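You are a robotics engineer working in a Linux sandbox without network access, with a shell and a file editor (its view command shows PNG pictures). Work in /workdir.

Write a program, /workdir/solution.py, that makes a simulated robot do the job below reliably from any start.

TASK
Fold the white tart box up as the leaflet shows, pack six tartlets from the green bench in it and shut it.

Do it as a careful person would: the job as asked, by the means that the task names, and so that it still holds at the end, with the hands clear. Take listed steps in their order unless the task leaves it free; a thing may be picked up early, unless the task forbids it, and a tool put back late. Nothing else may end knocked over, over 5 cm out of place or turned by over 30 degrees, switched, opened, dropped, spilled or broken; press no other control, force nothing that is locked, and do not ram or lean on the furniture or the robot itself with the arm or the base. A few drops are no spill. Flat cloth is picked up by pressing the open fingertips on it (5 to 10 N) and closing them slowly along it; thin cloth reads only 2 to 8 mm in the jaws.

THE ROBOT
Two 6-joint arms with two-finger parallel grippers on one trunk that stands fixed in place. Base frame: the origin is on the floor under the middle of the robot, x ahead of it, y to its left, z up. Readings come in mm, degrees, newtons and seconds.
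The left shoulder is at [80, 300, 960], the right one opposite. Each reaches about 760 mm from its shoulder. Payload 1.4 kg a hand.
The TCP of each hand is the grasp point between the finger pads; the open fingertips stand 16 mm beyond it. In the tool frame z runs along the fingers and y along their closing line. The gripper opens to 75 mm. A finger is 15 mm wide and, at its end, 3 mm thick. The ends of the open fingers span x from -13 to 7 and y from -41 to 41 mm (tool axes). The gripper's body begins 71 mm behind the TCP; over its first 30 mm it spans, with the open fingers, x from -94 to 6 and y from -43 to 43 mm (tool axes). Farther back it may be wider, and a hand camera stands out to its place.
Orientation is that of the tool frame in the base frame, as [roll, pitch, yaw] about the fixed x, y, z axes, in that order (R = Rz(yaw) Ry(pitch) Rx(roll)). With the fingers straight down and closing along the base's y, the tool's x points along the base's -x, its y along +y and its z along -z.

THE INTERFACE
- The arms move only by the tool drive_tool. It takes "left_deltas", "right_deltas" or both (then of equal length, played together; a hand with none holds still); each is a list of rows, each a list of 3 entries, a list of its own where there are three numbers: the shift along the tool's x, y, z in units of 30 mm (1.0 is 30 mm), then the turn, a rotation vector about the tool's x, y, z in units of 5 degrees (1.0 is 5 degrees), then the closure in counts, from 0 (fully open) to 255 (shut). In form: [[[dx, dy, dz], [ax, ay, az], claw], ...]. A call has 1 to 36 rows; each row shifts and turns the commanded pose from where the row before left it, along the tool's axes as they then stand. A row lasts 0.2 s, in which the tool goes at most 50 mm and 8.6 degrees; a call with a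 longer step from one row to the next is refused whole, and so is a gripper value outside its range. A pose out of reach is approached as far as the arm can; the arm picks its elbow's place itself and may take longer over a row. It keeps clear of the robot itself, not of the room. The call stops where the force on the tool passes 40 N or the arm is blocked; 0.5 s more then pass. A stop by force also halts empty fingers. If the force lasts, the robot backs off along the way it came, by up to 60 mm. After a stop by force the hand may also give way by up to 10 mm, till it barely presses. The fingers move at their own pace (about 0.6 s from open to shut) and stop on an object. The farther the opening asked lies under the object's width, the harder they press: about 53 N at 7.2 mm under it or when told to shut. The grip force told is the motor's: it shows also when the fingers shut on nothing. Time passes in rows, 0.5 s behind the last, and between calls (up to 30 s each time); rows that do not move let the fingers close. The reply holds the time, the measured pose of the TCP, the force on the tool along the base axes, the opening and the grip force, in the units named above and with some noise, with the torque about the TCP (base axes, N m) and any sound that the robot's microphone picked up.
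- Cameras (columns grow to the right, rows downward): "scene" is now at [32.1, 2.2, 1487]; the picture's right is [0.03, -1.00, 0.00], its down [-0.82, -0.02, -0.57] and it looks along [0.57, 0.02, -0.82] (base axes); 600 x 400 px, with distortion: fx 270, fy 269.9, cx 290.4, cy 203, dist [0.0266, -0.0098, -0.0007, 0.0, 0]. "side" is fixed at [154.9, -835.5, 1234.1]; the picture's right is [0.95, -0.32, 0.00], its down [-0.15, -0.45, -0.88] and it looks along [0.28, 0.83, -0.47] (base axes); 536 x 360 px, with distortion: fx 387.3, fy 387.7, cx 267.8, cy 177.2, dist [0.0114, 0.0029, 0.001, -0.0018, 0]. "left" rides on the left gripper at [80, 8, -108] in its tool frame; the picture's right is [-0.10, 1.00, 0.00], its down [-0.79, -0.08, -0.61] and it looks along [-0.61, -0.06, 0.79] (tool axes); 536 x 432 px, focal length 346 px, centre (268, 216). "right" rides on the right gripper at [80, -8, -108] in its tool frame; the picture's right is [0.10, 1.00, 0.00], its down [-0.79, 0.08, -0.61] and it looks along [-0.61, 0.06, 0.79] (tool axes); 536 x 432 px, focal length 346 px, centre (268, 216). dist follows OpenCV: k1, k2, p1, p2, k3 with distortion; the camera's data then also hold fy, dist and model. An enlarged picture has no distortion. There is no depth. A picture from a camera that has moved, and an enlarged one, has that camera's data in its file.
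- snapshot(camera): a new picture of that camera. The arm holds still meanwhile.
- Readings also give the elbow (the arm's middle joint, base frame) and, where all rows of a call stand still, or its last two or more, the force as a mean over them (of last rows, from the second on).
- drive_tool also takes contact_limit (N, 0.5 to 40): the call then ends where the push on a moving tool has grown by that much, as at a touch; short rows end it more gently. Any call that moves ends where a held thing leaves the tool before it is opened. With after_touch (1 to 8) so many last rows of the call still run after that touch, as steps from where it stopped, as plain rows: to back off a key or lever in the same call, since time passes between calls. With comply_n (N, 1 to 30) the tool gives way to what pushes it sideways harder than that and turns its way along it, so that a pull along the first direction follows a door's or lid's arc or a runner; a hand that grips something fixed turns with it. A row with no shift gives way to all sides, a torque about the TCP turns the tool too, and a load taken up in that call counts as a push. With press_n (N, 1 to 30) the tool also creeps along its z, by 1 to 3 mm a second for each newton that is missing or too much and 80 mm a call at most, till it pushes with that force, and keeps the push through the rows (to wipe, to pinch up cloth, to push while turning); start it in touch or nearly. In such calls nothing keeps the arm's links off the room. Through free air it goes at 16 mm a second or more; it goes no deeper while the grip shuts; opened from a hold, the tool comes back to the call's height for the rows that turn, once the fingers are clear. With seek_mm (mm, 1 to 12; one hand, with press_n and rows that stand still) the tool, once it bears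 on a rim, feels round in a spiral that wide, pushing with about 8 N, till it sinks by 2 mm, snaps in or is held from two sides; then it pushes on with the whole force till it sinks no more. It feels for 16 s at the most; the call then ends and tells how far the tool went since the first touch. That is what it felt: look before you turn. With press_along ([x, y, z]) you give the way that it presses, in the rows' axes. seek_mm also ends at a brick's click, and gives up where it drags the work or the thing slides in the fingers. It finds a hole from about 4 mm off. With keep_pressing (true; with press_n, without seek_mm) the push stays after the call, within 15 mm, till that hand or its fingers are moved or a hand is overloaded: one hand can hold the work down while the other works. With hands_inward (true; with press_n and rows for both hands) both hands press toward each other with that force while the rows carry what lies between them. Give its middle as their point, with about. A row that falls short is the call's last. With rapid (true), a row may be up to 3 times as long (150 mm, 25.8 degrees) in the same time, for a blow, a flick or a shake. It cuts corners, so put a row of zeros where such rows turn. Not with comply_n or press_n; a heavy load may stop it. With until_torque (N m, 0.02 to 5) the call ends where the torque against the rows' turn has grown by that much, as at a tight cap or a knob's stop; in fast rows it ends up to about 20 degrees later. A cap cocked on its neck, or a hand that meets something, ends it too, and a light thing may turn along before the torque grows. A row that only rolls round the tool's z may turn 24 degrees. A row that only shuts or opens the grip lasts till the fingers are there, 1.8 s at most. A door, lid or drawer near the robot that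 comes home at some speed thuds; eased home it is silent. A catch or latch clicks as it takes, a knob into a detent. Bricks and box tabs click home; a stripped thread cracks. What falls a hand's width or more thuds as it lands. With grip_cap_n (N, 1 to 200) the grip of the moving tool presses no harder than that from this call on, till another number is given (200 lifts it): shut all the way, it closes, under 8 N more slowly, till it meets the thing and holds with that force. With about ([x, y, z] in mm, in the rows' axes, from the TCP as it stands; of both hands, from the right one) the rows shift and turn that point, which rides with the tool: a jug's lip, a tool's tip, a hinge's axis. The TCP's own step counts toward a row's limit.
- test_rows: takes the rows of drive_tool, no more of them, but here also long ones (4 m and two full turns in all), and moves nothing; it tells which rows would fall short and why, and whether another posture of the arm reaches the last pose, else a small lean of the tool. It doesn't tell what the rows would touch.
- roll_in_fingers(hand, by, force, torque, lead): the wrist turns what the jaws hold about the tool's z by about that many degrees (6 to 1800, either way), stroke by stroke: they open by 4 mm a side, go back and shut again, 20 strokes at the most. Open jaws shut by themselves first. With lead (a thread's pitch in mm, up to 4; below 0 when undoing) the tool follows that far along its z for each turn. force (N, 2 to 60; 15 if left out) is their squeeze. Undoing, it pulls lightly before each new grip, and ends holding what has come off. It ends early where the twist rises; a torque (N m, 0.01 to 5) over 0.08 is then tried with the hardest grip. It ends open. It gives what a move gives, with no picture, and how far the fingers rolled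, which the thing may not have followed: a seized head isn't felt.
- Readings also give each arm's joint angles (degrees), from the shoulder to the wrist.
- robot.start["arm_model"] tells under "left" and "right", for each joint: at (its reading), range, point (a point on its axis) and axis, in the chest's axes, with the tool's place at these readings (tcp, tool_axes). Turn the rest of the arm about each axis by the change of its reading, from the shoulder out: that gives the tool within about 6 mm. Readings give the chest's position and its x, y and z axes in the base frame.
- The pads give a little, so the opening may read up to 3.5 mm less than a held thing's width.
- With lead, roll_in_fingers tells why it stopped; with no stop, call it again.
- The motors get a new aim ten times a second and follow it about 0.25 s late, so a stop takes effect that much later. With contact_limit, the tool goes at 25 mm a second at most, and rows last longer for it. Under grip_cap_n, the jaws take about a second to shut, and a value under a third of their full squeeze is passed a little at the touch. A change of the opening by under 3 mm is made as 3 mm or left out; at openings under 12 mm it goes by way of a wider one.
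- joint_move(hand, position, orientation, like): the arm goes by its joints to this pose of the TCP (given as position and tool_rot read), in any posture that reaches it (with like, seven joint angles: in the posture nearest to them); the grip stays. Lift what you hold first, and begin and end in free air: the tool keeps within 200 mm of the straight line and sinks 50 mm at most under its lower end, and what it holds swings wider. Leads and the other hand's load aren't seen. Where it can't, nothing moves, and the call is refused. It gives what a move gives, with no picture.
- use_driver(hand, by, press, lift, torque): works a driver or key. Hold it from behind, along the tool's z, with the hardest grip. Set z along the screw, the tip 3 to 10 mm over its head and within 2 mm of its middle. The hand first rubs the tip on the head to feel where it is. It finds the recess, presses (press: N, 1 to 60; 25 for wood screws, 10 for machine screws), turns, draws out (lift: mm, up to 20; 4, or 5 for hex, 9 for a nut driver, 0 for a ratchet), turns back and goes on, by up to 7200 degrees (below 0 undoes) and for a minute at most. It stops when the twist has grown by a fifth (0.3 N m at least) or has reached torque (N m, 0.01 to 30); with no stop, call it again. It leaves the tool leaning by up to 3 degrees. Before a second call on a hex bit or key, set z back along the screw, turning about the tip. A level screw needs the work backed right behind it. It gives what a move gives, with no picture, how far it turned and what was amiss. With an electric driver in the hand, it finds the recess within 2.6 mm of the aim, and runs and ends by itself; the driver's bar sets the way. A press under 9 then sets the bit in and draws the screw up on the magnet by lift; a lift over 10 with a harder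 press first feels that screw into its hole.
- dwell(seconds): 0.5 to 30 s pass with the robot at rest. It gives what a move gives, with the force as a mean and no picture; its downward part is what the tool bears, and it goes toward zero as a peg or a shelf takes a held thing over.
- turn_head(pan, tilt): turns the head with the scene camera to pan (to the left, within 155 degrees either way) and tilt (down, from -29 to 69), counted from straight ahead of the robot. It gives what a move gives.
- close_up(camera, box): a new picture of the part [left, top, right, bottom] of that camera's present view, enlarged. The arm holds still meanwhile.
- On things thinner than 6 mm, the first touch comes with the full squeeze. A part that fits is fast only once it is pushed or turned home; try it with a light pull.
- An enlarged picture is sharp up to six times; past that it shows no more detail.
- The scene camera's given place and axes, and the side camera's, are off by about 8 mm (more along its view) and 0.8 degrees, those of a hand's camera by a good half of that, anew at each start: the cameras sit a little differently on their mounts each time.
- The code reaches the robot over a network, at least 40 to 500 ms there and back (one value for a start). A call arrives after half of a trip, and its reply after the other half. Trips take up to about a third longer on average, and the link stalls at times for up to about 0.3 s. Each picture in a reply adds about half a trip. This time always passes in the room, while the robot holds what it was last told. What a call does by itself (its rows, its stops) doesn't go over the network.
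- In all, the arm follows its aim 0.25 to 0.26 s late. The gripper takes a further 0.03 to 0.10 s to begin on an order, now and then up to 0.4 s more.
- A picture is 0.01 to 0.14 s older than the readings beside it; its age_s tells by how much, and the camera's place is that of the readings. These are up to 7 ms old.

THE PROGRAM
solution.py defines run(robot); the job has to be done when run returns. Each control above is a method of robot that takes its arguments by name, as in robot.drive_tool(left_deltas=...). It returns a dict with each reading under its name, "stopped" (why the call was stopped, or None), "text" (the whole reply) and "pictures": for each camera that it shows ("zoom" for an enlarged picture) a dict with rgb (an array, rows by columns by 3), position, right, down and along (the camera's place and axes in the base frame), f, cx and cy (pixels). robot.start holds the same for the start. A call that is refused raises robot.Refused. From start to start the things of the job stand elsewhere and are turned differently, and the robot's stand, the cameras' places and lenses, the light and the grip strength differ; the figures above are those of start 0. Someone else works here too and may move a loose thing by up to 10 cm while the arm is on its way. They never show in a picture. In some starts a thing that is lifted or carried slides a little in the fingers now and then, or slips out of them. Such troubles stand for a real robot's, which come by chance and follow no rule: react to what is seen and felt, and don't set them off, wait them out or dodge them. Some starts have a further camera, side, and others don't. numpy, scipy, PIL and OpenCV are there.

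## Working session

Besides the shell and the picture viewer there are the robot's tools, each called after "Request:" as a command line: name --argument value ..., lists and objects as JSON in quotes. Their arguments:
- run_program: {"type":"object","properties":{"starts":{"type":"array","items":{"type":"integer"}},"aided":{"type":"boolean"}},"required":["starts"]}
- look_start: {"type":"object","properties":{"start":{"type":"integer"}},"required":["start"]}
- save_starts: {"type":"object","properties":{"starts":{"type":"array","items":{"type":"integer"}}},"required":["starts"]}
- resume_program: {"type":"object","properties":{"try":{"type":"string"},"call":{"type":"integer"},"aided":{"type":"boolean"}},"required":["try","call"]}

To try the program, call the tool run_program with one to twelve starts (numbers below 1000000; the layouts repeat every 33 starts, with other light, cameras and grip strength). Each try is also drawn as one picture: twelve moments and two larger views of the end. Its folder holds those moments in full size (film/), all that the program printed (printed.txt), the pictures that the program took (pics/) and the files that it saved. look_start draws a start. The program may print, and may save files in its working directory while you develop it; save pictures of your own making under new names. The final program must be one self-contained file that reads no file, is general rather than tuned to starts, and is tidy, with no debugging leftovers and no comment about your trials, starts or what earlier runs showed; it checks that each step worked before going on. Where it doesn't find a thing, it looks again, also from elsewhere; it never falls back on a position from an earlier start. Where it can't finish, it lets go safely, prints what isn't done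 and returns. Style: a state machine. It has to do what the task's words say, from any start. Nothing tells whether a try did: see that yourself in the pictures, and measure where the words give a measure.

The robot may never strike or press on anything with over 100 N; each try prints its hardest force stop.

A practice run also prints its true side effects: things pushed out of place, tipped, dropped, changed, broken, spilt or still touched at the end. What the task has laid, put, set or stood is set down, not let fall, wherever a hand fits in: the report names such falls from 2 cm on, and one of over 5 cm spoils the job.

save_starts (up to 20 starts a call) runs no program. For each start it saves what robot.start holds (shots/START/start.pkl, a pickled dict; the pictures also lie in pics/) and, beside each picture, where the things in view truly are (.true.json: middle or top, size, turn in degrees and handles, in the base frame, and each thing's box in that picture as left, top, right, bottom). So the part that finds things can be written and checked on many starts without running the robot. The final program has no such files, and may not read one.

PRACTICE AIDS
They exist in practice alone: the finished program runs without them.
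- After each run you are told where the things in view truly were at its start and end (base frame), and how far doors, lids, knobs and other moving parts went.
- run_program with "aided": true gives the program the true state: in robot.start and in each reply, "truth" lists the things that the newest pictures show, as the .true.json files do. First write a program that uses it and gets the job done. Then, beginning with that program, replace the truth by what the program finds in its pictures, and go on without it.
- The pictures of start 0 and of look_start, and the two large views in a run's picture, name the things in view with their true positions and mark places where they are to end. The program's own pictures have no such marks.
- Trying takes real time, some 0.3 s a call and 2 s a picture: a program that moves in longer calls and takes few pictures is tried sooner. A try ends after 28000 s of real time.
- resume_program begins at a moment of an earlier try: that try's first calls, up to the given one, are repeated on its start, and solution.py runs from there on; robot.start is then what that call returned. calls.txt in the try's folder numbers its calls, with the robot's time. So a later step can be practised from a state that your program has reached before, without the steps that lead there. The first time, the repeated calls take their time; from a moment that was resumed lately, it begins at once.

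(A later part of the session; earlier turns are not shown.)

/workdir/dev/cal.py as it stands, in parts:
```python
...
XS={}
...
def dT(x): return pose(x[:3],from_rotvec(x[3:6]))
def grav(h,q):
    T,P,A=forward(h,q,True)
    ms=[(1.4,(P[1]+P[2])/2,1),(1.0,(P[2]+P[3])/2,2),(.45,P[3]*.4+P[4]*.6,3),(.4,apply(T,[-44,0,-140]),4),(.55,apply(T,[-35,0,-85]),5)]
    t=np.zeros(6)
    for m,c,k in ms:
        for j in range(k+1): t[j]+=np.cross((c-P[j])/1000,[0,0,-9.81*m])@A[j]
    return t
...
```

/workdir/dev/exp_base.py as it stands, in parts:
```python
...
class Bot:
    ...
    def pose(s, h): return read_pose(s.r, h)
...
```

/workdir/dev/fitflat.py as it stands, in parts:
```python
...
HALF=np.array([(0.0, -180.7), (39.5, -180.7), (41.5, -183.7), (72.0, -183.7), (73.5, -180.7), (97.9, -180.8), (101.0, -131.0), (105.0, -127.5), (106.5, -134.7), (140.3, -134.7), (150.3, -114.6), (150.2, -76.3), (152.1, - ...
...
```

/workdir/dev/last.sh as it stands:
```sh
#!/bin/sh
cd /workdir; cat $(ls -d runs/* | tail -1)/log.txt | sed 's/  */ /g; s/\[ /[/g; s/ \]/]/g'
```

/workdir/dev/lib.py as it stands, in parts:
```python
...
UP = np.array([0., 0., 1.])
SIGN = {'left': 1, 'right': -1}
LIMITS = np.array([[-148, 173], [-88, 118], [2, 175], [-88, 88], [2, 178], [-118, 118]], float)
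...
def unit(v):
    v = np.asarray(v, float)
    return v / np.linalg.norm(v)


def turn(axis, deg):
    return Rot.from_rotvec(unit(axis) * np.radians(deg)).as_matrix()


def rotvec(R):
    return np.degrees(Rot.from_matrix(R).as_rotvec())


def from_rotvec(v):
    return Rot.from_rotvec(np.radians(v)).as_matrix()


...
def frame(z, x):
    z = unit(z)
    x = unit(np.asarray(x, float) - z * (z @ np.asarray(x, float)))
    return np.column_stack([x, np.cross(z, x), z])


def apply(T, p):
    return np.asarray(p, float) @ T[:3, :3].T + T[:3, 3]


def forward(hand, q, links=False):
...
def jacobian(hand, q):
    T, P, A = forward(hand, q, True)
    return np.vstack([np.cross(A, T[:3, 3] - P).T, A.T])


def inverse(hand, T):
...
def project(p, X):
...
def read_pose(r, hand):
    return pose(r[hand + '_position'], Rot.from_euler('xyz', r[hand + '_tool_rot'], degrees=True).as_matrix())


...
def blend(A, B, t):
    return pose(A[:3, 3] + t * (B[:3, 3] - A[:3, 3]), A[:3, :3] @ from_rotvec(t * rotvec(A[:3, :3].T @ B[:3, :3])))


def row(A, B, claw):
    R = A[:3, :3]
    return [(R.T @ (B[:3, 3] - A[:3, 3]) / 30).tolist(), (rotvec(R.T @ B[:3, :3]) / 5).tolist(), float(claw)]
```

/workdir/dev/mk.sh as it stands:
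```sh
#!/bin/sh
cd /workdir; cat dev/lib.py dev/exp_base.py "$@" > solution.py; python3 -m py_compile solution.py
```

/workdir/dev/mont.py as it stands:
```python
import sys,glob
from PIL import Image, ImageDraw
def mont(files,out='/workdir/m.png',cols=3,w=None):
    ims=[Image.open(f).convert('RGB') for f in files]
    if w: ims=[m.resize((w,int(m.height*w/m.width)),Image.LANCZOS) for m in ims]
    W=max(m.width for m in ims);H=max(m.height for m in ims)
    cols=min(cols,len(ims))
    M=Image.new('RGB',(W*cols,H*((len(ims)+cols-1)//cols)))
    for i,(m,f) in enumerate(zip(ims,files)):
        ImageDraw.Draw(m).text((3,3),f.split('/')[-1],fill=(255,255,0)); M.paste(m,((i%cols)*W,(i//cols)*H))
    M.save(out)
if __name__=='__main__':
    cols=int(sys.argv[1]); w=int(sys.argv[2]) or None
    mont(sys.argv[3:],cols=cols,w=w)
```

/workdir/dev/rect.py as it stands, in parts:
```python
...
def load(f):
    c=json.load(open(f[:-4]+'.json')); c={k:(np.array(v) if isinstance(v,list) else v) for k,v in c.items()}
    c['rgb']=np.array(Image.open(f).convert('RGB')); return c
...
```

```bash
cd /workdir/dev; cat > cal2.py <<'EOF'
from cal import *
for s in (0,1,7):
    D=pickle.load(open(f'../runs/005_start{s}/data.pkl','rb'))
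    for o in out:
        if o[0]!=s: continue
        h=o[1];T=read_pose(o[2],h)
        k=max(i for i,d in enumerate(D) if d[0]==h and np.linalg.norm(read_pose(d[4],h)[:3,3]-T[:3,3])<4)
        # backlash state from the history of measured joints
        qs=[inverse(h,read_pose(d[4],h)) for d in D[:k+1] if d[0]==h]
        w=.25;y=qs[0].copy()
        for q in qs: y=np.clip(y,q-w,q+w)
        o[2]['play']=(qs[-1]-y)/w; o[2]['gap']=inverse(h,D[k][1])-qs[-1]
def pred(h,r,p,x,mode):
    T=read_pose(r,h);q=inverse(h,T);X=XS0[h]
    dq=x[6:12].copy()
    if 'g' in mode: dq+=grav(h,q)*x[12:18]
    if 'p' in mode: dq+=r['play']*x[18:24]
    if 'c' in mode: dq+=r['gap']*x[18:24]
    if 'k' in mode: dq+=(q-[0,40,90,30,90,0])/100*x[24:30]
    Tt=forward(h,q+dq)
    if 'b' in mode:
        c=np.array([60,300*SIGN[h],960]);Tt=pose(c,np.eye(3))@dT(x[30:36])@pose(-c,np.eye(3))@Tt
    return Tt@X@dT(x[:6]),Tt
for s in (0,1,7):
    for h in ('right','left'):
        O=[o for o in out if o[0]==s and o[1]==h];XS0={h:XS[s,h]}
        for mode in ('b','bp','bc','bpg'):
            def f(x,raw=False):
                R=[]
                for o in O:
                    C=o[4]@dT(np.r_[x[36:38],0,0,0,x[38]])@np.linalg.inv(o[5]);Cp,Tt=pred(h,o[2],o[3],x,mode)
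                    Tm=C@np.linalg.inv(Cp)@Tt
                    R.append(np.r_[Tm[:3,3]-Tt[:3,3],rotvec(Tm[:3,:3]@Tt[:3,:3].T)*6])
                if raw: return np.array(R)/[1,1,1,6,6,6]
                return np.r_[np.ravel(R),x[:3]/4,x[3:6]/.5,x[6:12]/3,x[12:30]/.5,x[30:33]/3,x[33:36]/.5,x[36:39]*2]
            o=least_squares(f,np.zeros(39));x=o.x
            print(s,h,mode,'rms',f(x,True).std(0))
            if mode=='bpg': print('    he',x[:6],'off',x[6:12],'g',x[12:18],'\n    play',x[18:24],'base',x[30:36])
EOF
python3 cal2.py
```

```text
0 right b rms [0.77 1.48 0.67 0.13 0.2  0.19]
0 right bp rms [0.5  0.82 0.47 0.1  0.15 0.13]
0 right bc rms [0.59 0.86 0.38 0.12 0.15 0.06]
0 right bpg rms [0.54 0.78 0.43 0.08 0.14 0.12]
    he [ 1.03  0.56 -1.81 -0.09  0.13 -0.02] off [-0.08  0.16  0.22  0.19 -0.18 -2.23] g [-0.    0.04  0.08  0.27  0.31 -0.06] 
    play [-0.26 -0.04 -0.06 -0.19 -0.14 -0.04] base [ 4.01  0.82 -2.17 -0.08 -0.75 -0.  ]
0 left b rms [0.92 0.57 0.65 0.12 0.11 0.13]
0 left bp rms [0.6  0.29 0.5  0.11 0.08 0.09]
0 left bc rms [0.57 0.21 0.55 0.1  0.09 0.06]
0 left bpg rms [0.64 0.35 0.49 0.1  0.08 0.09]
    he [ 2.47  5.8  10.05 -0.65 -0.41 -0.42] off [ 0.9   0.55 -0.34 -3.55  0.04  0.19] g [-0.    0.02  0.08  0.05  0.06 -0.03] 
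    play [-0.18  0.02 -0.03 -0.07 -0.08 -0.11] base [-9.22  4.   -2.07  0.18 -0.9  -0.03]
1 right b rms [0.93 1.09 0.57 0.11 0.17 0.18]
1 right bp rms [0.8  0.53 0.48 0.11 0.17 0.1 ]
1 right bc rms [0.81 0.56 0.42 0.1  0.18 0.1 ]
1 right bpg rms [0.81 0.52 0.39 0.11 0.15 0.1 ]
    he [-0.34  0.68  5.54 -0.29  0.05  0.28] off [-1.11  0.41  0.82 -0.67 -1.98  6.47] g [0.   0.04 0.07 0.25 0.21 0.01] 
    play [-0.22 -0.07 -0.01 -0.13 -0.06 -0.12] base [ 2.42 -1.3   0.37  0.06 -1.12 -0.03]
1 left b rms [1.24 0.98 0.6  0.1  0.12 0.15]
1 left bp rms [0.34 0.17 0.6  0.09 0.08 0.07]
1 left bc rms [0.39 0.32 0.42 0.08 0.06 0.07]
1 left bpg rms [0.35 0.17 0.54 0.09 0.07 0.07]
    he [-2.71 -2.01 -2.75 -0.49  0.02  0.28] off [ 0.85  0.29  1.38 -3.02  0.53 -4.32] g [-0.   -0.01 -0.08 -0.18  0.1  -0.03] 
    play [-0.19  0.01  0.09 -0.01 -0.1  -0.02] base [-2.47  1.55 -0.86  0.19 -0.83 -0.02]
7 right b rms [0.78 1.11 0.68 0.1  0.24 0.18]
7 right bp rms [0.66 0.53 0.62 0.08 0.17 0.09]
7 right bc rms [0.67 0.59 0.42 0.07 0.17 0.09]
7 right bpg rms [0.58 0.51 0.52 0.06 0.15 0.09]
    he [ 1.92  1.73 -5.81 -0.3   0.14 -0.07] off [ 0.01 -0.26 -0.2  -0.83 -0.59 -2.72] g [ 0.    0.07  0.2   0.43  0.46 -0.02] 
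    play [-0.22 -0.09 -0.03 -0.12 -0.1  -0.1 ] base [ 0.97  0.2  -2.72  0.03 -0.89  0.  ]
7 left b rms [1.18 0.8  0.67 0.07 0.04 0.15]
7 left bp rms [0.27 0.22 0.42 0.05 0.04 0.06]
7 left bc rms [0.45 0.33 0.33 0.05 0.04 0.08]
7 left bpg rms [0.27 0.29 0.32 0.05 0.05 0.06]
    he [-1.07  1.79 -4.53 -0.64 -0.08  0.11] off [ 0.51  0.41 -0.32 -2.5   0.09 -3.54] g [-0.    0.04  0.17  0.02 -0.02 -0.02] 
    play [-0.2  -0.09  0.01 -0.01 -0.   -0.09] base [-4.29  1.06 -0.03  0.19 -1.3  -0.01]
```

```bash
cd /workdir
cat > dev/exp_base.py <<'EOF'

LOG = open('log.txt', 'w')
np.set_printoptions(precision=1, suppress=True, linewidth=200)
def log(*a):
    print(*a, file=LOG); LOG.flush()

BAND=np.array([.5,1.7,1.15,1.4,.85,.95]); MID=np.array([0,-.1,-.3,0,0.2,0]); STIFF=np.radians([80,80,80,10,10,10])
def dT(x): return pose(x[:3],from_rotvec(x[3:6]))
CAL={'right':([-0.08,0.3,0.4,0.3,-0.1,-2.3],[4,.8,-2.2,-.08,-.75,0]),'left':([.9,.55,-.34,-3.55,.04,.19],[-9.2,4,-2.1,.18,-.9,0])}
def mount(h):
    c=np.array([60,300*SIGN[h],960]);return pose(c,np.eye(3))@dT(np.array(CAL[h][1]))@pose(-c,np.eye(3))
def fk(h,q): return mount(h)@forward(h,q+CAL[h][0])
def ik(h,T): return inverse(h,np.linalg.inv(mount(h))@T)-CAL[h][0]
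def slack(h,T):
    q=ik(h,T);lo=LIMITS[:,0].copy();lo[2]=25
    return min((q-lo).min(),(LIMITS[:,1]-q).min())
class Bot:
    def __init__(s, robot):
        s.robot = robot; s.r = robot.start
        s.cmd = {h: read_pose(s.r, h) for h in SIGN}
        s.des = {h: inverse(h,s.cmd[h]) for h in SIGN}
        s.dir = {h: np.zeros(6) for h in SIGN}
        s.w = {h: s.r[h+'_grip_width'] for h in SIGN}
        s.F = {h: np.zeros(3) for h in SIGN}
        s.data = []
    def q(s,h): return inverse(h,read_pose(s.r, h))
    def pose(s, h): return fk(h,s.q(h))
    def aim(s,h): return fk(h,s.des[h])
    def jump(s, h, T):
        T=forward(h,ik(h,T))
        s.r = s.robot.joint_move(hand=h, position=T[:3,3].tolist(), orientation=Rot.from_matrix(T[:3,:3]).as_euler('xyz',degrees=True).tolist())
        s.cmd[h] = T.copy(); s.des[h]=s.q(h); s.dir[h]=np.clip((inverse(h,T)-s.des[h])/BAND,-1,1)
    def send(s,h,P,**kw):
        D=[(s.cmd[h],0)]
        for T,w in P:
            A=D[-1][0]
            n=int(np.ceil(max(np.linalg.norm(T[:3,3]-A[:3,3])/49, np.linalg.norm(rotvec(A[:3,:3].T@T[:3,:3]))/8.4,1e-6)))
            D+=[(blend(A,T,(i+1)/n),w) for i in range(n)]
        for k in range(0,len(D)-1,36):
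            Q=D[k:k+37]
            s.r=s.robot.drive_tool(**{h+'_deltas':[row(a[0],b[0],np.clip(255*(1-b[1]/75),0,255)) for a,b in zip(Q,Q[1:])]},**kw)
            s.cmd[h]=Q[-1][0]
            if s.r['stopped']:
                log('STOPPED',s.r['stopped']); break
        for l in s.r['text'].split('\n'):
            if 'sound' in l or 'hear' in l or 'click' in l: log('SOUND',l)
    def go(s, h, path, w=None, F=None, step=25, deg=5, hold=1, joint=False, **kw):
        "path items: T or (T,w) or (T,w,F)"
        if isinstance(path, (np.ndarray,tuple)): path=[path]
        if w is not None: s.w[h]=w
        P=[(s.aim(h),s.w[h],s.F[h])]
        for it in path:
            A,wa,Fa=P[-1]
            if isinstance(it,np.ndarray): it=(it,)
            B=it[0]; wb=it[1] if len(it)>1 and it[1] is not None else wa; Fb=np.array(it[2] if len(it)>2 else (Fa if F is None else F),float)
            n=int(np.ceil(max(np.linalg.norm(B[:3,3]-A[:3,3])/step, np.linalg.norm(rotvec(A[:3,:3].T@B[:3,:3]))/deg,np.linalg.norm(Fb-Fa)/3,1e-6)))
            if joint:
                qa,qb=ik(h,A),ik(h,B); n=int(n*1.3)+1
                P+=[(fk(h,qa+(qb-qa)*(i+1)/n),wb,Fb) for i in range(n)]
            else: P+=[(blend(A,B,(i+1)/n),wa+(wb-wa)*(i+1)/n,Fa+(Fb-Fa)*(i+1)/n) for i in range(n)]
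        C=[]
        for T,wi,Fi in P[1:]:
            q=ik(h,T)
            if slack(h,T)<2: log('MARGIN',q)
            s.dir[h]=np.clip(s.dir[h]+(q-s.des[h])/.15,-1,1); s.des[h]=q
            J=jacobian(h,q); tau=(J[:3]+np.cross(J[3:].T,16*T[:3,2]).T).T@Fi/1000
            C.append((forward(h,q+MID+BAND*s.dir[h]+tau/STIFF),wi))
        s.w[h]=P[-1][1]; s.F[h]=P[-1][2]
        s.send(h,C+[C[-1]]*hold,**kw)
        return s.r
    def settle(s,h,n=2,tol=.12):
        for i in range(n):
            q=s.q(h); e=s.des[h]-q; qc=inverse(h,s.cmd[h])
            if np.abs(e/[1,1,1,2,2,3]).max()<tol: return
            for j in range(6):
                if abs(e[j])>tol*.7:
                    if np.sign(e[j])==np.sign(s.dir[h][j]) and abs(s.dir[h][j])>.9: qc[j]+=e[j]
                    else:
                        s.dir[h][j]=np.sign(e[j]); qc[j]=s.des[h][j]+MID[j]+.85*BAND[j]*s.dir[h][j]
            T=forward(h,qc)
            s.send(h,[(blend(s.cmd[h],T,.5),s.w[h]),(T,s.w[h]),(T,s.w[h])])
    def rel(s,h,d,**kw):
        T=s.aim(h);T[:3,3]+=d
        return s.go(h,T,**kw)
    def show(s,h,tag=''):
        M=s.pose(h);C=s.aim(h);B=true_box(s.r)
        if B is None: B=s.B
        Bi=np.linalg.inv(B);w=s.r[h+'_grip_width']
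        log(tag,h[0],'tips',apply(Bi@M,[0,w/2,16]),apply(Bi@M,[0,-w/2,16]),'err',Bi[:3,:3]@(M[:3,3]-C[:3,3]),'F',Bi[:3,:3]@np.array(s.r.get(h+'_mean force',s.r[h+'_ft_force'])),'w',w,s.state())
    def state(s):
        t=[t for t in s.r.get('truth',[]) if t['name']=='white tart box']
        return (f"box{t[0]['centre']} y{t[0]['yaw']:.0f} t{t[0]['tilt']}" if t else '')+' '+' '.join(f"{''.join(x[0] for x in k.split())}={v:.0f}" for k,v in s.angles().items() if abs(v)>1)
    def zoom(s,X,mm=150,cam='scene'):
        p=s.cams[cam] if hasattr(s,'cams') else s.robot.start['pictures'][cam]
        u,v=project(p,X); k=p['f']*mm/np.linalg.norm(X-p['position'])
        H,W=p['rgb'].shape[:2]
        r=s.robot.close_up(camera=cam,box=[float(max(u-k,0)),float(max(v-k*2/3,0)),float(min(u+k,W)),float(min(v+k*2/3,H))])
        return r
    def angles(s,r=None):
        return {t['name'][15:]:t['now'] for t in (r or s.r).get('truth',[]) if 'now' in t and 'tart box' in t['name']}
    def save(s): pickle.dump(s.data,open('data.pkl','wb'))
def true_box(r):
    for t in r.get('truth',[]):
        if t['name']=='white tart box':
            return pose([t['centre'][0],t['centre'][1],750],turn(UP,t['yaw']))
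PARK={h:pose([250,480*SIGN[h],1020],frame([0,0,-1],[-1,-.5*SIGN[h],0])) for h in SIGN}
EOF
cat > dev/e3.py <<'EOF'
def run(robot):
    b=Bot(robot); B=b.B=true_box(robot.start); h='right'
    b.jump('left',PARK['left'])
    def jaws(inner,outer,y=-30):
        i=np.array([inner[0],y,inner[1]]);o=np.array([outer[0],y,outer[1]])
        d=unit(o-i);x=np.array([0,1.,0]);z=np.cross(x,d)
        R=frame(z,x)
        return B@pose((i+o)/2-16*z,R),np.linalg.norm(o-i)
    T,w=jaws((83,22),(158,20));b.go(h,T,w=75);b.settle(h);b.show(h,'above')
    T,w=jaws((83,2.7),(158,0));b.go(h,T,step=4);b.show(h,'down')
    b.go(h,T,F=[0,0,-8]);b.show(h,'press')
    b.zoom(apply(B,[120,-30,20]),100,'side')
    b.go(h,T,w=66,hold=4);b.show(h,'squeeze')
    for a in (5,10,20,30,45,60):
        r=46
        T,w=jaws((88,2.7),(103.5+r*np.cos(np.radians(a)),r*np.sin(np.radians(a))))
        b.go(h,(T,w),deg=2,hold=2);b.show(h,f'a{a}')
        if a in(10,30,60): b.zoom(apply(B,[120,-30,20]),100,'side')
    T,w=jaws((95,2.7),(125,10));b.go(h,(T,w),deg=3,hold=2);b.show(h,'a')
    T,w=jaws((101,2.7),(106,2.7));b.go(h,(T,0),deg=3,hold=2);b.show(h,'pinch')
    b.zoom(apply(B,[120,-30,20]),100,'side')
    b.go(h,T,w=40,F=[0,0,0],hold=3);b.show(h,'open')
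    b.rel(h,[0,0,100]);b.show(h,'up')
    b.r=robot.dwell(seconds=20);b.show(h,'20s')
    b.zoom(apply(B,[120,-30,20]),100,'side')
EOF
dev/mk.sh dev/e3.py
```

```text
(no output)
```

Request:
run_program --starts '[0]' --aided true

```text
start 0: the program crashed; ended at 0 s after 1 calls; force stops 0; side effects: none; picture: runs/006_start0/film.png
truly, at the start (base frame, mm): white tart box middle [441.0, -94.0, 751.0], turned 165.0 degrees; tartlet middle [388.0, 171.0, 760.0], turned -89.0 degrees; white tart box inside top [441.0, -96.0, 753.0], turned 165.0 degrees; tartlet middle [389.0, 295.0, 760.0], turned -41.0 degrees; tartlet middle [580.0, 150.0, 760.0], turned 87.0 degrees; tartlet middle [463.0, 152.0, 760.0], turned -25.0 degrees; tartlet middle [619.0, 256.0, 760.0], turned 123.0 degrees; tartlet middle [482.0, 294.0, 760.0], turned 22.0 degrees; white tart box right side middle [317.0, -60.0, 751.0], turned to 0.0 degrees (shut 90.0, open 0.0); white tart box right back ear middle [290.0, -160.0, 751.0], turned to 0.0 degrees (shut 90.0, open 0.0); white tart box right front ear middle [345.0, 41.0, 751.0], turned to -0.0 degrees (shut 90.0, open 0.0); white tart box back wall middle [414.0, -194.0, 751.0], turned to -0.0 degrees (shut 90.0, open 0.0); white tart box right lid wing middle [273.0, -261.0, 751.0], turned to 0.0 degrees (shut 90.0, open 0.0); white tart box front wall middle [468.0, 6.0, 751.0], turned to -0.0 degrees (shut 90.0, open 0.0); white tart box wall top middle [476.0, 33.0, 751.0], turned to -0.0 degrees (shut 90.0, open 0.0); white tart box inner wall middle [483.0, 59.0, 751.0], turned to -0.0 degrees (shut 90.0, open 0.0)
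truly, at the end (base frame, mm): white tart box middle [441.0, -94.0, 751.0], turned 165.0 degrees; tartlet middle [388.0, 171.0, 760.0], turned -89.0 degrees; white tart box inside top [441.0, -96.0, 753.0], turned 165.0 degrees; tartlet middle [389.0, 295.0, 760.0], turned -41.0 degrees; tartlet middle [580.0, 150.0, 760.0], turned 87.0 degrees; tartlet middle [463.0, 152.0, 760.0], turned -25.0 degrees; tartlet middle [619.0, 256.0, 760.0], turned 123.0 degrees; tartlet middle [482.0, 294.0, 760.0], turned 22.0 degrees; white tart box right side middle [317.0, -60.0, 751.0], turned to 0.0 degrees (shut 90.0, open 0.0); white tart box right back ear middle [290.0, -160.0, 751.0], turned to 0.0 degrees (shut 90.0, open 0.0); white tart box right front ear middle [345.0, 41.0, 751.0], turned to -0.0 degrees (shut 90.0, open 0.0); white tart box back wall middle [414.0, -194.0, 751.0], turned to -0.0 degrees (shut 90.0, open 0.0); white tart box right lid wing middle [273.0, -261.0, 751.0], turned to 0.0 degrees (shut 90.0, open 0.0); white tart box front wall middle [468.0, 6.0, 751.0], turned to -0.0 degrees (shut 90.0, open 0.0); white tart box wall top middle [476.0, 33.0, 751.0], turned to -0.0 degrees (shut 90.0, open 0.0); white tart box inner wall middle [483.0, 59.0, 751.0], turned to -0.0 degrees (shut 90.0, open 0.0)
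truly, parts that move: white tart box right side turns from 90 (shut) to 0 (open) degrees: 0 at the start, 0 to 0 on the way, 0 at the end; white tart box right back ear turns from 90 (shut) to 0 (open) degrees: 0 at the start, 0 to 0 on the way, 0 at the end; white tart box right front ear turns from 90 (shut) to 0 (open) degrees: -0 at the start, -0 to -0 on the way, -0 at the end; white tart box back wall turns from 90 (shut) to 0 (open) degrees: -0 at the start, -0 to -0 on the way, -0 at the end; white tart box right lid wing turns from 90 (shut) to 0 (open) degrees: 0 at the start, 0 to 0 on the way, 0 at the end; white tart box front wall turns from 90 (shut) to 0 (open) degrees: -0 at the start, -0 to -0 on the way, -0 at the end; white tart box wall top turns from 90 (shut) to 0 (open) degrees: -0 at the start, -0 to -0 on the way, -0 at the end; white tart box inner wall turns from 90 (shut) to 0 (open) degrees: -0 at the start, -0 to -0 on the way, -0 at the end
Traceback (most recent call last):
  File "solution.py", line 238, in run
    b.jump('left',PARK['left'])
    ~~~~~~^^^^^^^^^^^^^^^^^^^^^
  File "solution.py", line 160, in jump
    s.r = s.robot.joint_move(hand=h, position=T[:3,3].tolist(), orientation=Rot.from_matrix(T[:3,:3]).as_euler('xyz',degrees=True).tolist())
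          ~~~~~~~~~~~~~~~~~~^^^^^^^^^^^^^^^^^^^^^^^^^^^^^^^^^^^^^^^^^^^^^^^^^^^^^^^^^^^^^^^^^^^^^^^^^^^^^^^^^^^^^^^^^^^^^^^^^^^^^^^^^^^^^^^^
Refused: it found no way there; nothing moved
```

```bash
cd /workdir; dev/last.sh; python3 dev/mont.py 3 0 $(ls -d runs/* | tail -1)/pics/*zoom.png
```

```text
Traceback (most recent call last):
  File "/workdir/dev/mont.py", line 14, in <module>
    mont(sys.argv[3:],cols=cols,w=w)
    ~~~~^^^^^^^^^^^^^^^^^^^^^^^^^^^^
  File "/workdir/dev/mont.py", line 4, in mont
    ims=[Image.open(f).convert('RGB') for f in files]
         ~~~~~~~~~~^^^
    fp = builtins.open(filename, "rb")
FileNotFoundError: [Errno 2] No such file or directory: 'runs/006_start0/pics/*zoom.png'
```

View /workdir/m.png

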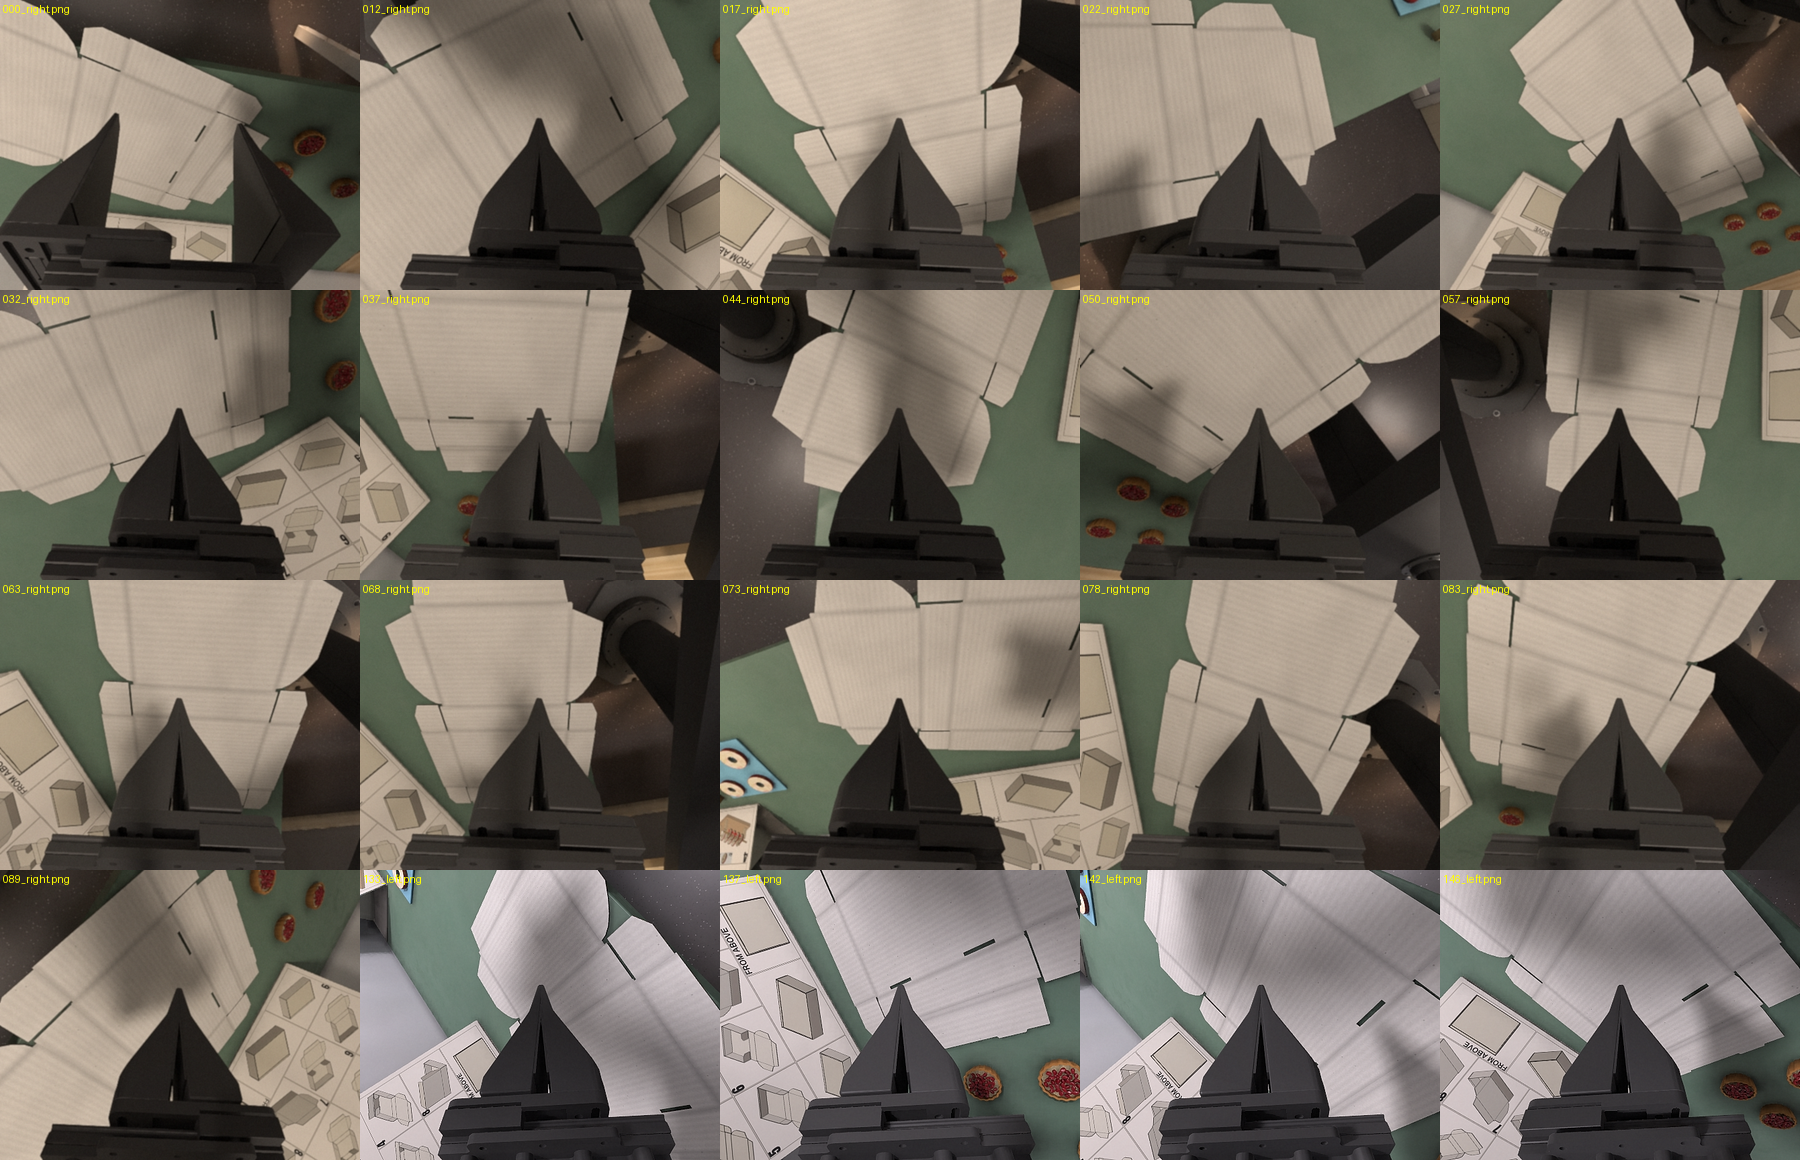

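```bash
cd /workdir; sed -i "s/b.jump('left',PARK\['left'\])/b.go('left',PARK['left'],joint=True)/" dev/e3.py; sed -i 's/480\*SIGN\[h\],1020/480*SIGN[h],970/' dev/exp_base.py; dev/mk.sh dev/e3.py
```

```text
(no output)
```

Request:
run_program --starts '[0]' --aided true

```text
start 0: the program ran to its end; ended at 59 s after 24 calls; force stops 0; side effects: none; picture: runs/007_start0/film.png
truly, at the start (base frame, mm): white tart box middle [441.0, -94.0, 751.0], turned 165.0 degrees; tartlet middle [388.0, 171.0, 760.0], turned -89.0 degrees; white tart box inside top [441.0, -96.0, 753.0], turned 165.0 degrees; tartlet middle [389.0, 295.0, 760.0], turned -41.0 degrees; tartlet middle [580.0, 150.0, 760.0], turned 87.0 degrees; tartlet middle [463.0, 152.0, 760.0], turned -25.0 degrees; tartlet middle [619.0, 256.0, 760.0], turned 123.0 degrees; tartlet middle [482.0, 294.0, 760.0], turned 22.0 degrees; white tart box right side middle [317.0, -60.0, 751.0], turned to 0.0 degrees (shut 90.0, open 0.0); white tart box right back ear middle [290.0, -160.0, 751.0], turned to 0.0 degrees (shut 90.0, open 0.0); white tart box right front ear middle [345.0, 41.0, 751.0], turned to -0.0 degrees (shut 90.0, open 0.0); white tart box back wall middle [414.0, -194.0, 751.0], turned to -0.0 degrees (shut 90.0, open 0.0); white tart box right lid wing middle [273.0, -261.0, 751.0], turned to 0.0 degrees (shut 90.0, open 0.0); white tart box front wall middle [468.0, 6.0, 751.0], turned to -0.0 degrees (shut 90.0, open 0.0); white tart box wall top middle [476.0, 33.0, 751.0], turned to -0.0 degrees (shut 90.0, open 0.0); white tart box inner wall middle [483.0, 59.0, 751.0], turned to -0.0 degrees (shut 90.0, open 0.0)
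truly, at the end (base frame, mm): white tart box middle [438.0, -81.0, 752.0], turned 165.0 degrees; tartlet middle [388.0, 171.0, 760.0], turned -89.0 degrees; white tart box inside top [438.0, -82.0, 753.0], turned 165.0 degrees; tartlet middle [389.0, 295.0, 760.0], turned -41.0 degrees; tartlet middle [580.0, 150.0, 760.0], turned 87.0 degrees; tartlet middle [463.0, 152.0, 760.0], turned -25.0 degrees; tartlet middle [619.0, 256.0, 760.0], turned 123.0 degrees; tartlet middle [482.0, 294.0, 760.0], turned 22.0 degrees; white tart box right side middle [314.0, -48.0, 752.0], turned to -0.0 degrees (shut 90.0, open 0.0); white tart box right front ear middle [340.0, 53.0, 752.0], turned to 0.0 degrees (shut 90.0, open 0.0); white tart box right back ear middle [288.0, -148.0, 752.0], turned to 0.0 degrees (shut 90.0, open 0.0); white tart box front wall middle [465.0, 20.0, 752.0], turned to 0.0 degrees (shut 90.0, open 0.0); white tart box wall top middle [472.0, 47.0, 752.0], turned to 0.0 degrees (shut 90.0, open 0.0); white tart box back wall middle [412.0, -181.0, 752.0], turned to -0.0 degrees (shut 90.0, open 0.0); white tart box inner wall middle [478.0, 73.0, 752.0], turned to 0.0 degrees (shut 90.0, open 0.0); white tart box right lid wing middle [272.0, -250.0, 752.0], turned to 0.0 degrees (shut 90.0, open 0.0)
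truly, parts that move: white tart box right side turns from 90 (shut) to 0 (open) degrees: 0 at the start, 0 to 9 on the way, -0 at the end; white tart box right back ear turns from 90 (shut) to 0 (open) degrees: 0 at the start, 0 to 0 on the way, 0 at the end; white tart box right front ear turns from 90 (shut) to 0 (open) degrees: -0 at the start, -0 to -0 on the way, 0 at the end; white tart box back wall turns from 90 (shut) to 0 (open) degrees: -0 at the start, -0 to -0 on the way, -0 at the end; white tart box right lid wing turns from 90 (shut) to 0 (open) degrees: 0 at the start, 0 to 0 on the way, 0 at the end; white tart box front wall turns from 90 (shut) to 0 (open) degrees: -0 at the start, -0 to -0 on the way, 0 at the end; white tart box wall top turns from 90 (shut) to 0 (open) degrees: -0 at the start, -0 to -0 on the way, 0 at the end; white tart box inner wall turns from 90 (shut) to 0 (open) degrees: -0 at the start, -0 to -0 on the way, 0 at the end
```

```bash
cd /workdir; dev/last.sh; python3 dev/mont.py 3 450 $(ls -d runs/* | tail -1)/pics/*zoom.png
```

```text
above r tips [157.8 -27.6 19.2] [82.7 -27.6 21.] err [-0.3 2.3 -0.9] F [-4. -8.5 -2.7] w 75.1 box[441.0, -94.0, 751.0] y165 t0 
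down r tips [158. -30. -0.6] [83. -29.7 2.1] err [-0. 0.1 -0.6] F [-1.4 -1.7 4.] w 75.1 box[441.0, -94.0, 751.0] y165 t0 
press r tips [158.3 -29.8 -2.3] [83.7 -29.5 0.6] err [0.5 0.2 -2.2] F [-1.9 -2.5 12.] w 74.7 box[441.0, -94.0, 751.0] y165 t0 
squeeze r tips [153.2 -29.9 -2.2] [86.7 -29.7 0.6] err [0.5 0.3 -2.2] F [-1.1 -2.1 12.6] w 66.6 box[440.0, -94.0, 751.0] y165 t0 
a5 r tips [151.1 -29.1 2.] [88.9 -28.6 1.1] err [2.4 1.2 -1.8] F [7. 7. 8.4] w 62.2 box[440.0, -94.0, 751.0] y165 t0 rs=4
a10 r tips [150.4 -28.9 5.9] [88.8 -28.5 1.1] err [2.3 1.3 -1.9] F [7.3 7. 8.1] w 61.8 box[440.0, -94.0, 751.0] y165 t0 rs=9
a20 r tips [147.8 -28.9 14.5] [88.6 -28.7 1.5] err [1.8 1.3 -1.2] F [7.4 7.6 8.4] w 60.7 box[440.0, -94.0, 751.0] y165 t0 
a30 r tips [145.2 -29. 22.6] [88.2 -28.8 1.8] err [2. 1.1 -0.6] F [8.2 7.7 8.9] w 60.7 box[440.0, -94.0, 751.0] y165 t0 
a45 r tips [137.5 -29. 32.4] [88.6 -28.8 2.2] err [2. 1.2 -0.3] F [10. 8.5 9.6] w 57.4 box[440.0, -94.0, 751.0] y165 t0 
MARGIN [35.1 71.9 45.5 88.2 62.2 -44.4]
MARGIN [34.6 74.5 41.2 91.6 61.2 -45.5]
MARGIN [34.2 77.4 36.1 95.4 60.3 -46.7]
MARGIN [33.8 81.1 29.6 100. 59.4 -47.9]
MARGIN [33.4 88.2 16.1 108.1 58.5 -49.1]
a60 r tips [131. -26.6 33.7] [88.2 -28.3 2.6] err [-8. -12. -1.7] F [15.8 15.1 13.8] w 52.9 box[455.0, -86.0, 751.0] y163 t0 
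MARGIN [33.9 79.2 33. 97.4 59.9 -47.2]
MARGIN [34.6 74.6 41.1 91.3 61.4 -45.5]
MARGIN [35.2 70.9 47.3 86.2 63. -43.7]
a r tips [122.1 -27.9 6.3] [92.4 -29.4 2.6] err [-8.8 -13.2 -1.6] F [-5.8 -7.6 4.6] w 30.0 box[451.0, -85.0, 751.0] y163 t0 
pinch r tips [101.2 -29.5 2.4] [101.2 -29.5 2.4] err [-4.5 -11.8 -0.4] F [-5.6 -7.2 4.5] w 0.0 box[447.0, -84.0, 751.0] y164 t0 
open r tips [107.7 -29.2 3.6] [68. -29. 8.4] err [-8.5 -10.5 3.2] F [-6. -7.1 -1.2] w 40.0 box[439.0, -81.0, 751.0] y165 t0 
up r tips [119.5 -13.3 102.9] [79.6 -13.2 106.2] err [3.7 4.8 1.8] F [-1.1 0.5 -4.2] w 40.0 box[438.0, -81.0, 752.0] y165 t0 
20s r tips [120.2 -15.1 106.1] [80.3 -15.1 109.5] err [4.4 3. 5.1] F [-0.6 0.4 -3.6] w 40.0 box[438.0, -81.0, 752.0] y165 t0 
```

```bash
cd /workdir; cat > dev/e3.py <<'EOF'
def run(robot):
    b=Bot(robot); B=b.B=true_box(robot.start); h='right'
    b.go('left',PARK['left'],joint=True)
    def jaws(H,inner,outer,sx):
        i=np.array([inner[0],0,inner[1]]);o=np.array([outer[0],0,outer[1]])
        d=unit(o-i);x=np.array([0,1.,0]);z=np.cross(x,d)
        return H@pose((i+o)/2-16*z,frame(z,sx*x))
    def prise(Hl,L,amax,sx,cap=6,a0=0):
        H=true_box(b.r)@Hl
        b.go(h,jaws(H,(L+6-75,62),(L+6,60),sx),w=75)
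        b.go(h,jaws(H,(L+6-75,22),(L+6,20),sx));b.settle(h)
        T=jaws(H,(L+6-75,2.7),(L+6,0),sx);b.go(h,T,step=4,F=[0,0,-10])
        b.go(h,jaws(H,(L+6-75,2.7),(L*np.cos(np.radians(a0)),0),sx),w=0,hold=5,grip_cap_n=cap);b.show(h,'squeeze')
        for a in range(a0+15,amax+1,15):
            w=b.r[h+'_grip_width']
            T=jaws(H,(L+6-75,2.7),(L*np.cos(np.radians(a)),L*(np.sin(np.radians(a))-np.sin(np.radians(a0)))),sx)
            b.go(h,T,deg=2,hold=2);b.show(h,f'a{a}')
        b.go(h,T,w=75,hold=3);b.show(h,'open')
        b.rel(h,[0,0,60],F=[0,0,0]);b.show(h,'up')
    for amax in (15,30,45):
        prise(pose([103.5,-30,0],np.eye(3)),48.6,amax,1)
    b.r=robot.dwell(seconds=20);b.show(h,'20s')
    b.zoom(apply(B,[120,-30,20]),100,'side')
EOF
dev/mk.sh dev/e3.py
```

```text
(no output)
```

Request:
run_program --starts '[0]' --aided true

```text
start 0: the program ran to its end; ended at 80 s after 33 calls; force stops 0; side effects: none; picture: runs/008_start0/film.png
truly, at the start (base frame, mm): white tart box middle [441.0, -94.0, 751.0], turned 165.0 degrees; tartlet middle [388.0, 171.0, 760.0], turned -89.0 degrees; white tart box inside top [441.0, -96.0, 753.0], turned 165.0 degrees; tartlet middle [389.0, 295.0, 760.0], turned -41.0 degrees; tartlet middle [580.0, 150.0, 760.0], turned 87.0 degrees; tartlet middle [463.0, 152.0, 760.0], turned -25.0 degrees; tartlet middle [619.0, 256.0, 760.0], turned 123.0 degrees; tartlet middle [482.0, 294.0, 760.0], turned 22.0 degrees; white tart box right side middle [317.0, -60.0, 751.0], turned to 0.0 degrees (shut 90.0, open 0.0); white tart box right back ear middle [290.0, -160.0, 751.0], turned to 0.0 degrees (shut 90.0, open 0.0); white tart box right front ear middle [345.0, 41.0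, 751.0], turned to -0.0 degrees (shut 90.0, open 0.0); white tart box back wall middle [414.0, -194.0, 751.0], turned to -0.0 degrees (shut 90.0, open 0.0); white tart box right lid wing middle [273.0, -261.0, 751.0], turned to 0.0 degrees (shut 90.0, open 0.0); white tart box front wall middle [468.0, 6.0, 751.0], turned to -0.0 degrees (shut 90.0, open 0.0); white tart box wall top middle [476.0, 33.0, 751.0], turned to -0.0 degrees (shut 90.0, open 0.0); white tart box inner wall middle [483.0, 59.0, 751.0], turned to -0.0 degrees (shut 90.0, open 0.0)
truly, at the end (base frame, mm): white tart box middle [433.0, -88.0, 752.0], turned 166.0 degrees; tartlet middle [388.0, 171.0, 760.0], turned -89.0 degrees; white tart box inside top [433.0, -90.0, 753.0], turned 166.0 degrees; tartlet middle [389.0, 295.0, 760.0], turned -41.0 degrees; tartlet middle [580.0, 150.0, 760.0], turned 87.0 degrees; tartlet middle [463.0, 152.0, 760.0], turned -25.0 degrees; tartlet middle [619.0, 256.0, 760.0], turned 123.0 degrees; tartlet middle [482.0, 294.0, 760.0], turned 22.0 degrees; white tart box right side middle [308.0, -57.0, 752.0], turned to 0.1 degrees (shut 90.0, open 0.0); white tart box right front ear middle [334.0, 45.0, 752.0], turned to 0.0 degrees (shut 90.0, open 0.0); white tart box front wall middle [458.0, 13.0, 752.0], turned to 0.0 degrees (shut 90.0, open 0.0); white tart box wall top middle [465.0, 40.0, 752.0], turned to 0.0 degrees (shut 90.0, open 0.0); white tart box right back ear middle [283.0, -157.0, 752.0], turned to 0.0 degrees (shut 90.0, open 0.0); white tart box inner wall middle [472.0, 66.0, 752.0], turned to 0.0 degrees (shut 90.0, open 0.0); white tart box back wall middle [408.0, -189.0, 752.0], turned to 0.0 degrees (shut 90.0, open 0.0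); white tart box left side middle [558.0, -119.0, 752.0], turned to 0.0 degrees (shut 90.0, open 0.0)
truly, parts that move: white tart box right side turns from 90 (shut) to 0 (open) degrees: 0 at the start, 0 to 13 on the way, 0.1 at the end; white tart box right back ear turns from 90 (shut) to 0 (open) degrees: 0 at the start, 0 to 0 on the way, 0 at the end; white tart box right front ear turns from 90 (shut) to 0 (open) degrees: -0 at the start, -0 to -0 on the way, 0 at the end; white tart box back wall turns from 90 (shut) to 0 (open) degrees: -0 at the start, -0 to -0 on the way, 0 at the end; white tart box right lid wing turns from 90 (shut) to 0 (open) degrees: 0 at the start, 0 to 0 on the way, 0 at the end; white tart box front wall turns from 90 (shut) to 0 (open) degrees: -0 at the start, -0 to -0 on the way, 0 at the end; white tart box wall top turns from 90 (shut) to 0 (open) degrees: -0 at the start, -0 to -0 on the way, 0 at the end; white tart box inner wall turns from 90 (shut) to 0 (open) degrees: -0 at the start, -0 to -0 on the way, 0 at the end
```

```bash
cd /workdir; dev/last.sh
```

```text
squeeze r tips [156. -21.6 -2.7] [85.8 -21.1 0.5] err [4.3 8.3 -2.5] F [8.3 8.3 11.7] w 70.3 box[440.0, -94.0, 751.0] y165 t0 
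a15 r tips [131.6 -21.3 7.] [88.3 -21. 1.2] err [-3.2 7.2 -3.5] F [6. 7.1 9.9] w 43.7 box[438.0, -92.0, 751.0] y165 t0 
open r tips [160.4 -21. 15.1] [87.3 -20.6 1.3] err [9.8 7.4 0.4] F [5.7 4.8 11.6] w 74.4 box[438.0, -92.0, 751.0] y165 t0 
up r tips [150.6 -30. 77.7] [76.4 -30.4 66.2] err [0. -1.1 4.3] F [0.7 -0. -4.5] w 75.1 box[438.0, -92.0, 752.0] y165 t0 
squeeze r tips [150.9 -24.5 -1.9] [87.7 -24.8 0.5] err [3.9 4.4 -2.] F [7.6 6.6 12.3] w 63.3 box[436.0, -91.0, 751.0] y165 t0 
a15 r tips [149.9 -24.3 9.5] [88. -24.4 0.8] err [4.5 4.6 -2.5] F [8.2 7.3 10.5] w 62.5 box[436.0, -91.0, 751.0] y165 t0 rs=13
a30 r tips [125.3 -26.8 13.8] [89.6 -26.2 1.8] err [-1.7 3.3 -5.7] F [7.4 7. 9.4] w 37.7 box[434.0, -89.0, 751.0] y166 t0 
open r tips [156.8 -27.8 31.2] [87.9 -25.9 3.2] err [12.1 3.8 3.4] F [0.4 -2. 3.1] w 74.4 box[434.0, -90.0, 751.0] y166 t0 
up r tips [146.1 -32.6 85.5] [75.6 -32. 60.6] err [0.4 -1.2 -0.5] F [1.6 -0. -4.1] w 74.7 box[435.0, -90.0, 752.0] y166 t0 
squeeze r tips [150.4 -21.9 -2.5] [87.2 -21.8 0.4] err [2.3 7.7 -2.4] F [6.9 7.8 12.2] w 63.3 box[434.0, -90.0, 751.0] y166 t0 
a15 r tips [141.3 -22.5 8.3] [93.3 -22.4 1.1] err [0.5 7. -2.9] F [6.6 6.7 10.2] w 48.5 box[435.0, -90.0, 751.0] y166 t0 
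a30 r tips [107.4 -21.4 5.5] [97.5 -21.5 2.4] err [-6.7 5.2 -9.4] F [6.6 8. 7.4] w 10.4 box[431.0, -86.0, 751.0] y166 t0 
a45 r tips [98.8 -24.8 2.7] [98.8 -24.8 2.7] err [-4. 4.1 -15.6] F [9.7 9.7 6.4] w 0.0 box[429.0, -86.0, 751.0] y167 t0 
open r tips [158.4 -23.8 45.4] [97.5 -22.1 3.3] err [21. 4.7 5.2] F [1. -2.5 5.3] w 74.0 box[431.0, -87.0, 751.0] y166 t0 
MARGIN [37.7 58.3 54.8 86.2 66.5 -40.3]
up r tips [138.9 -31.1 99.] [74.3 -31.8 61.6] err [-1.5 -2.6 1.8] F [1.4 0.2 -3.4] w 74.7 box[433.0, -88.0, 752.0] y166 t0 
20s r tips [137.5 -31.7 101.8] [72.7 -32.5 64.7] err [-2.9 -3.2 4.8] F [0.6 -0.1 -3.1] w 74.7 box[433.0, -88.0, 752.0] y166 t0 
```

```bash
cd /workdir; cat > dev/e3.py <<'EOF'
def run(robot):
    b=Bot(robot); B=b.B=true_box(robot.start); h='right'
    b.go('left',PARK['left'],joint=True)
    def jaws(H,inner,outer,sx):
        i=np.array([inner[0],0,inner[1]]);o=np.array([outer[0],0,outer[1]])
        d=unit(o-i);x=np.array([0,1.,0]);z=np.cross(x,d)
        return H@pose((i+o)/2-16*z,frame(z,sx*x))
    def prise(Hl,L,seq,sx,cap,N,w0=75):
        H=true_box(b.r)@Hl; log('cap',cap,'N',N)
        b.go(h,jaws(H,(L+4-w0,62),(L+4,60),sx),w=w0,grip_cap_n=200)
        b.go(h,jaws(H,(L+4-w0,22),(L+4,20),sx));b.settle(h)
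        T=jaws(H,(L+4-w0,2.7),(L+4,-.5),sx);b.go(h,T,step=4);b.go(h,T,F=[0,0,-N])
        b.go(h,T,w=0,hold=8,grip_cap_n=cap);b.show(h,'squeeze');log(b.r[h+'_gripper_force'])
        if cap==10: b.zoom(apply(H,[L,0,0]),30,'side'); robot.close_up(camera=h,box=[110,120,220,210]);robot.close_up(camera=h,box=[310,130,420,220])
        w=b.r[h+'_grip_width'];a0=0
        for a in seq:
            path=[jaws(H,(L-w,2.7),(L*np.cos(np.radians(k)),L*np.sin(np.radians(k))),sx) for k in range(a0+2,a+1,2)];a0=a
            b.go(h,path,hold=0);b.show(h,f'a{a}');log(b.r[h+'_gripper_force'])
        T=path[-1]
        b.go(h,T,w=75,hold=3);b.show(h,'open')
        b.rel(h,[0,0,60],F=[0,0,0]);b.show(h,'up')
    prise(pose([103.5,-30,0],np.eye(3)),48.6,(10,20,30),1,10,16)
    prise(pose([103.5,-30,0],np.eye(3)),48.6,(16,30,44),1,18,25)
    b.r=robot.dwell(seconds=20);b.show(h,'20s')
EOF
dev/mk.sh dev/e3.py
```

```text
(no output)
```

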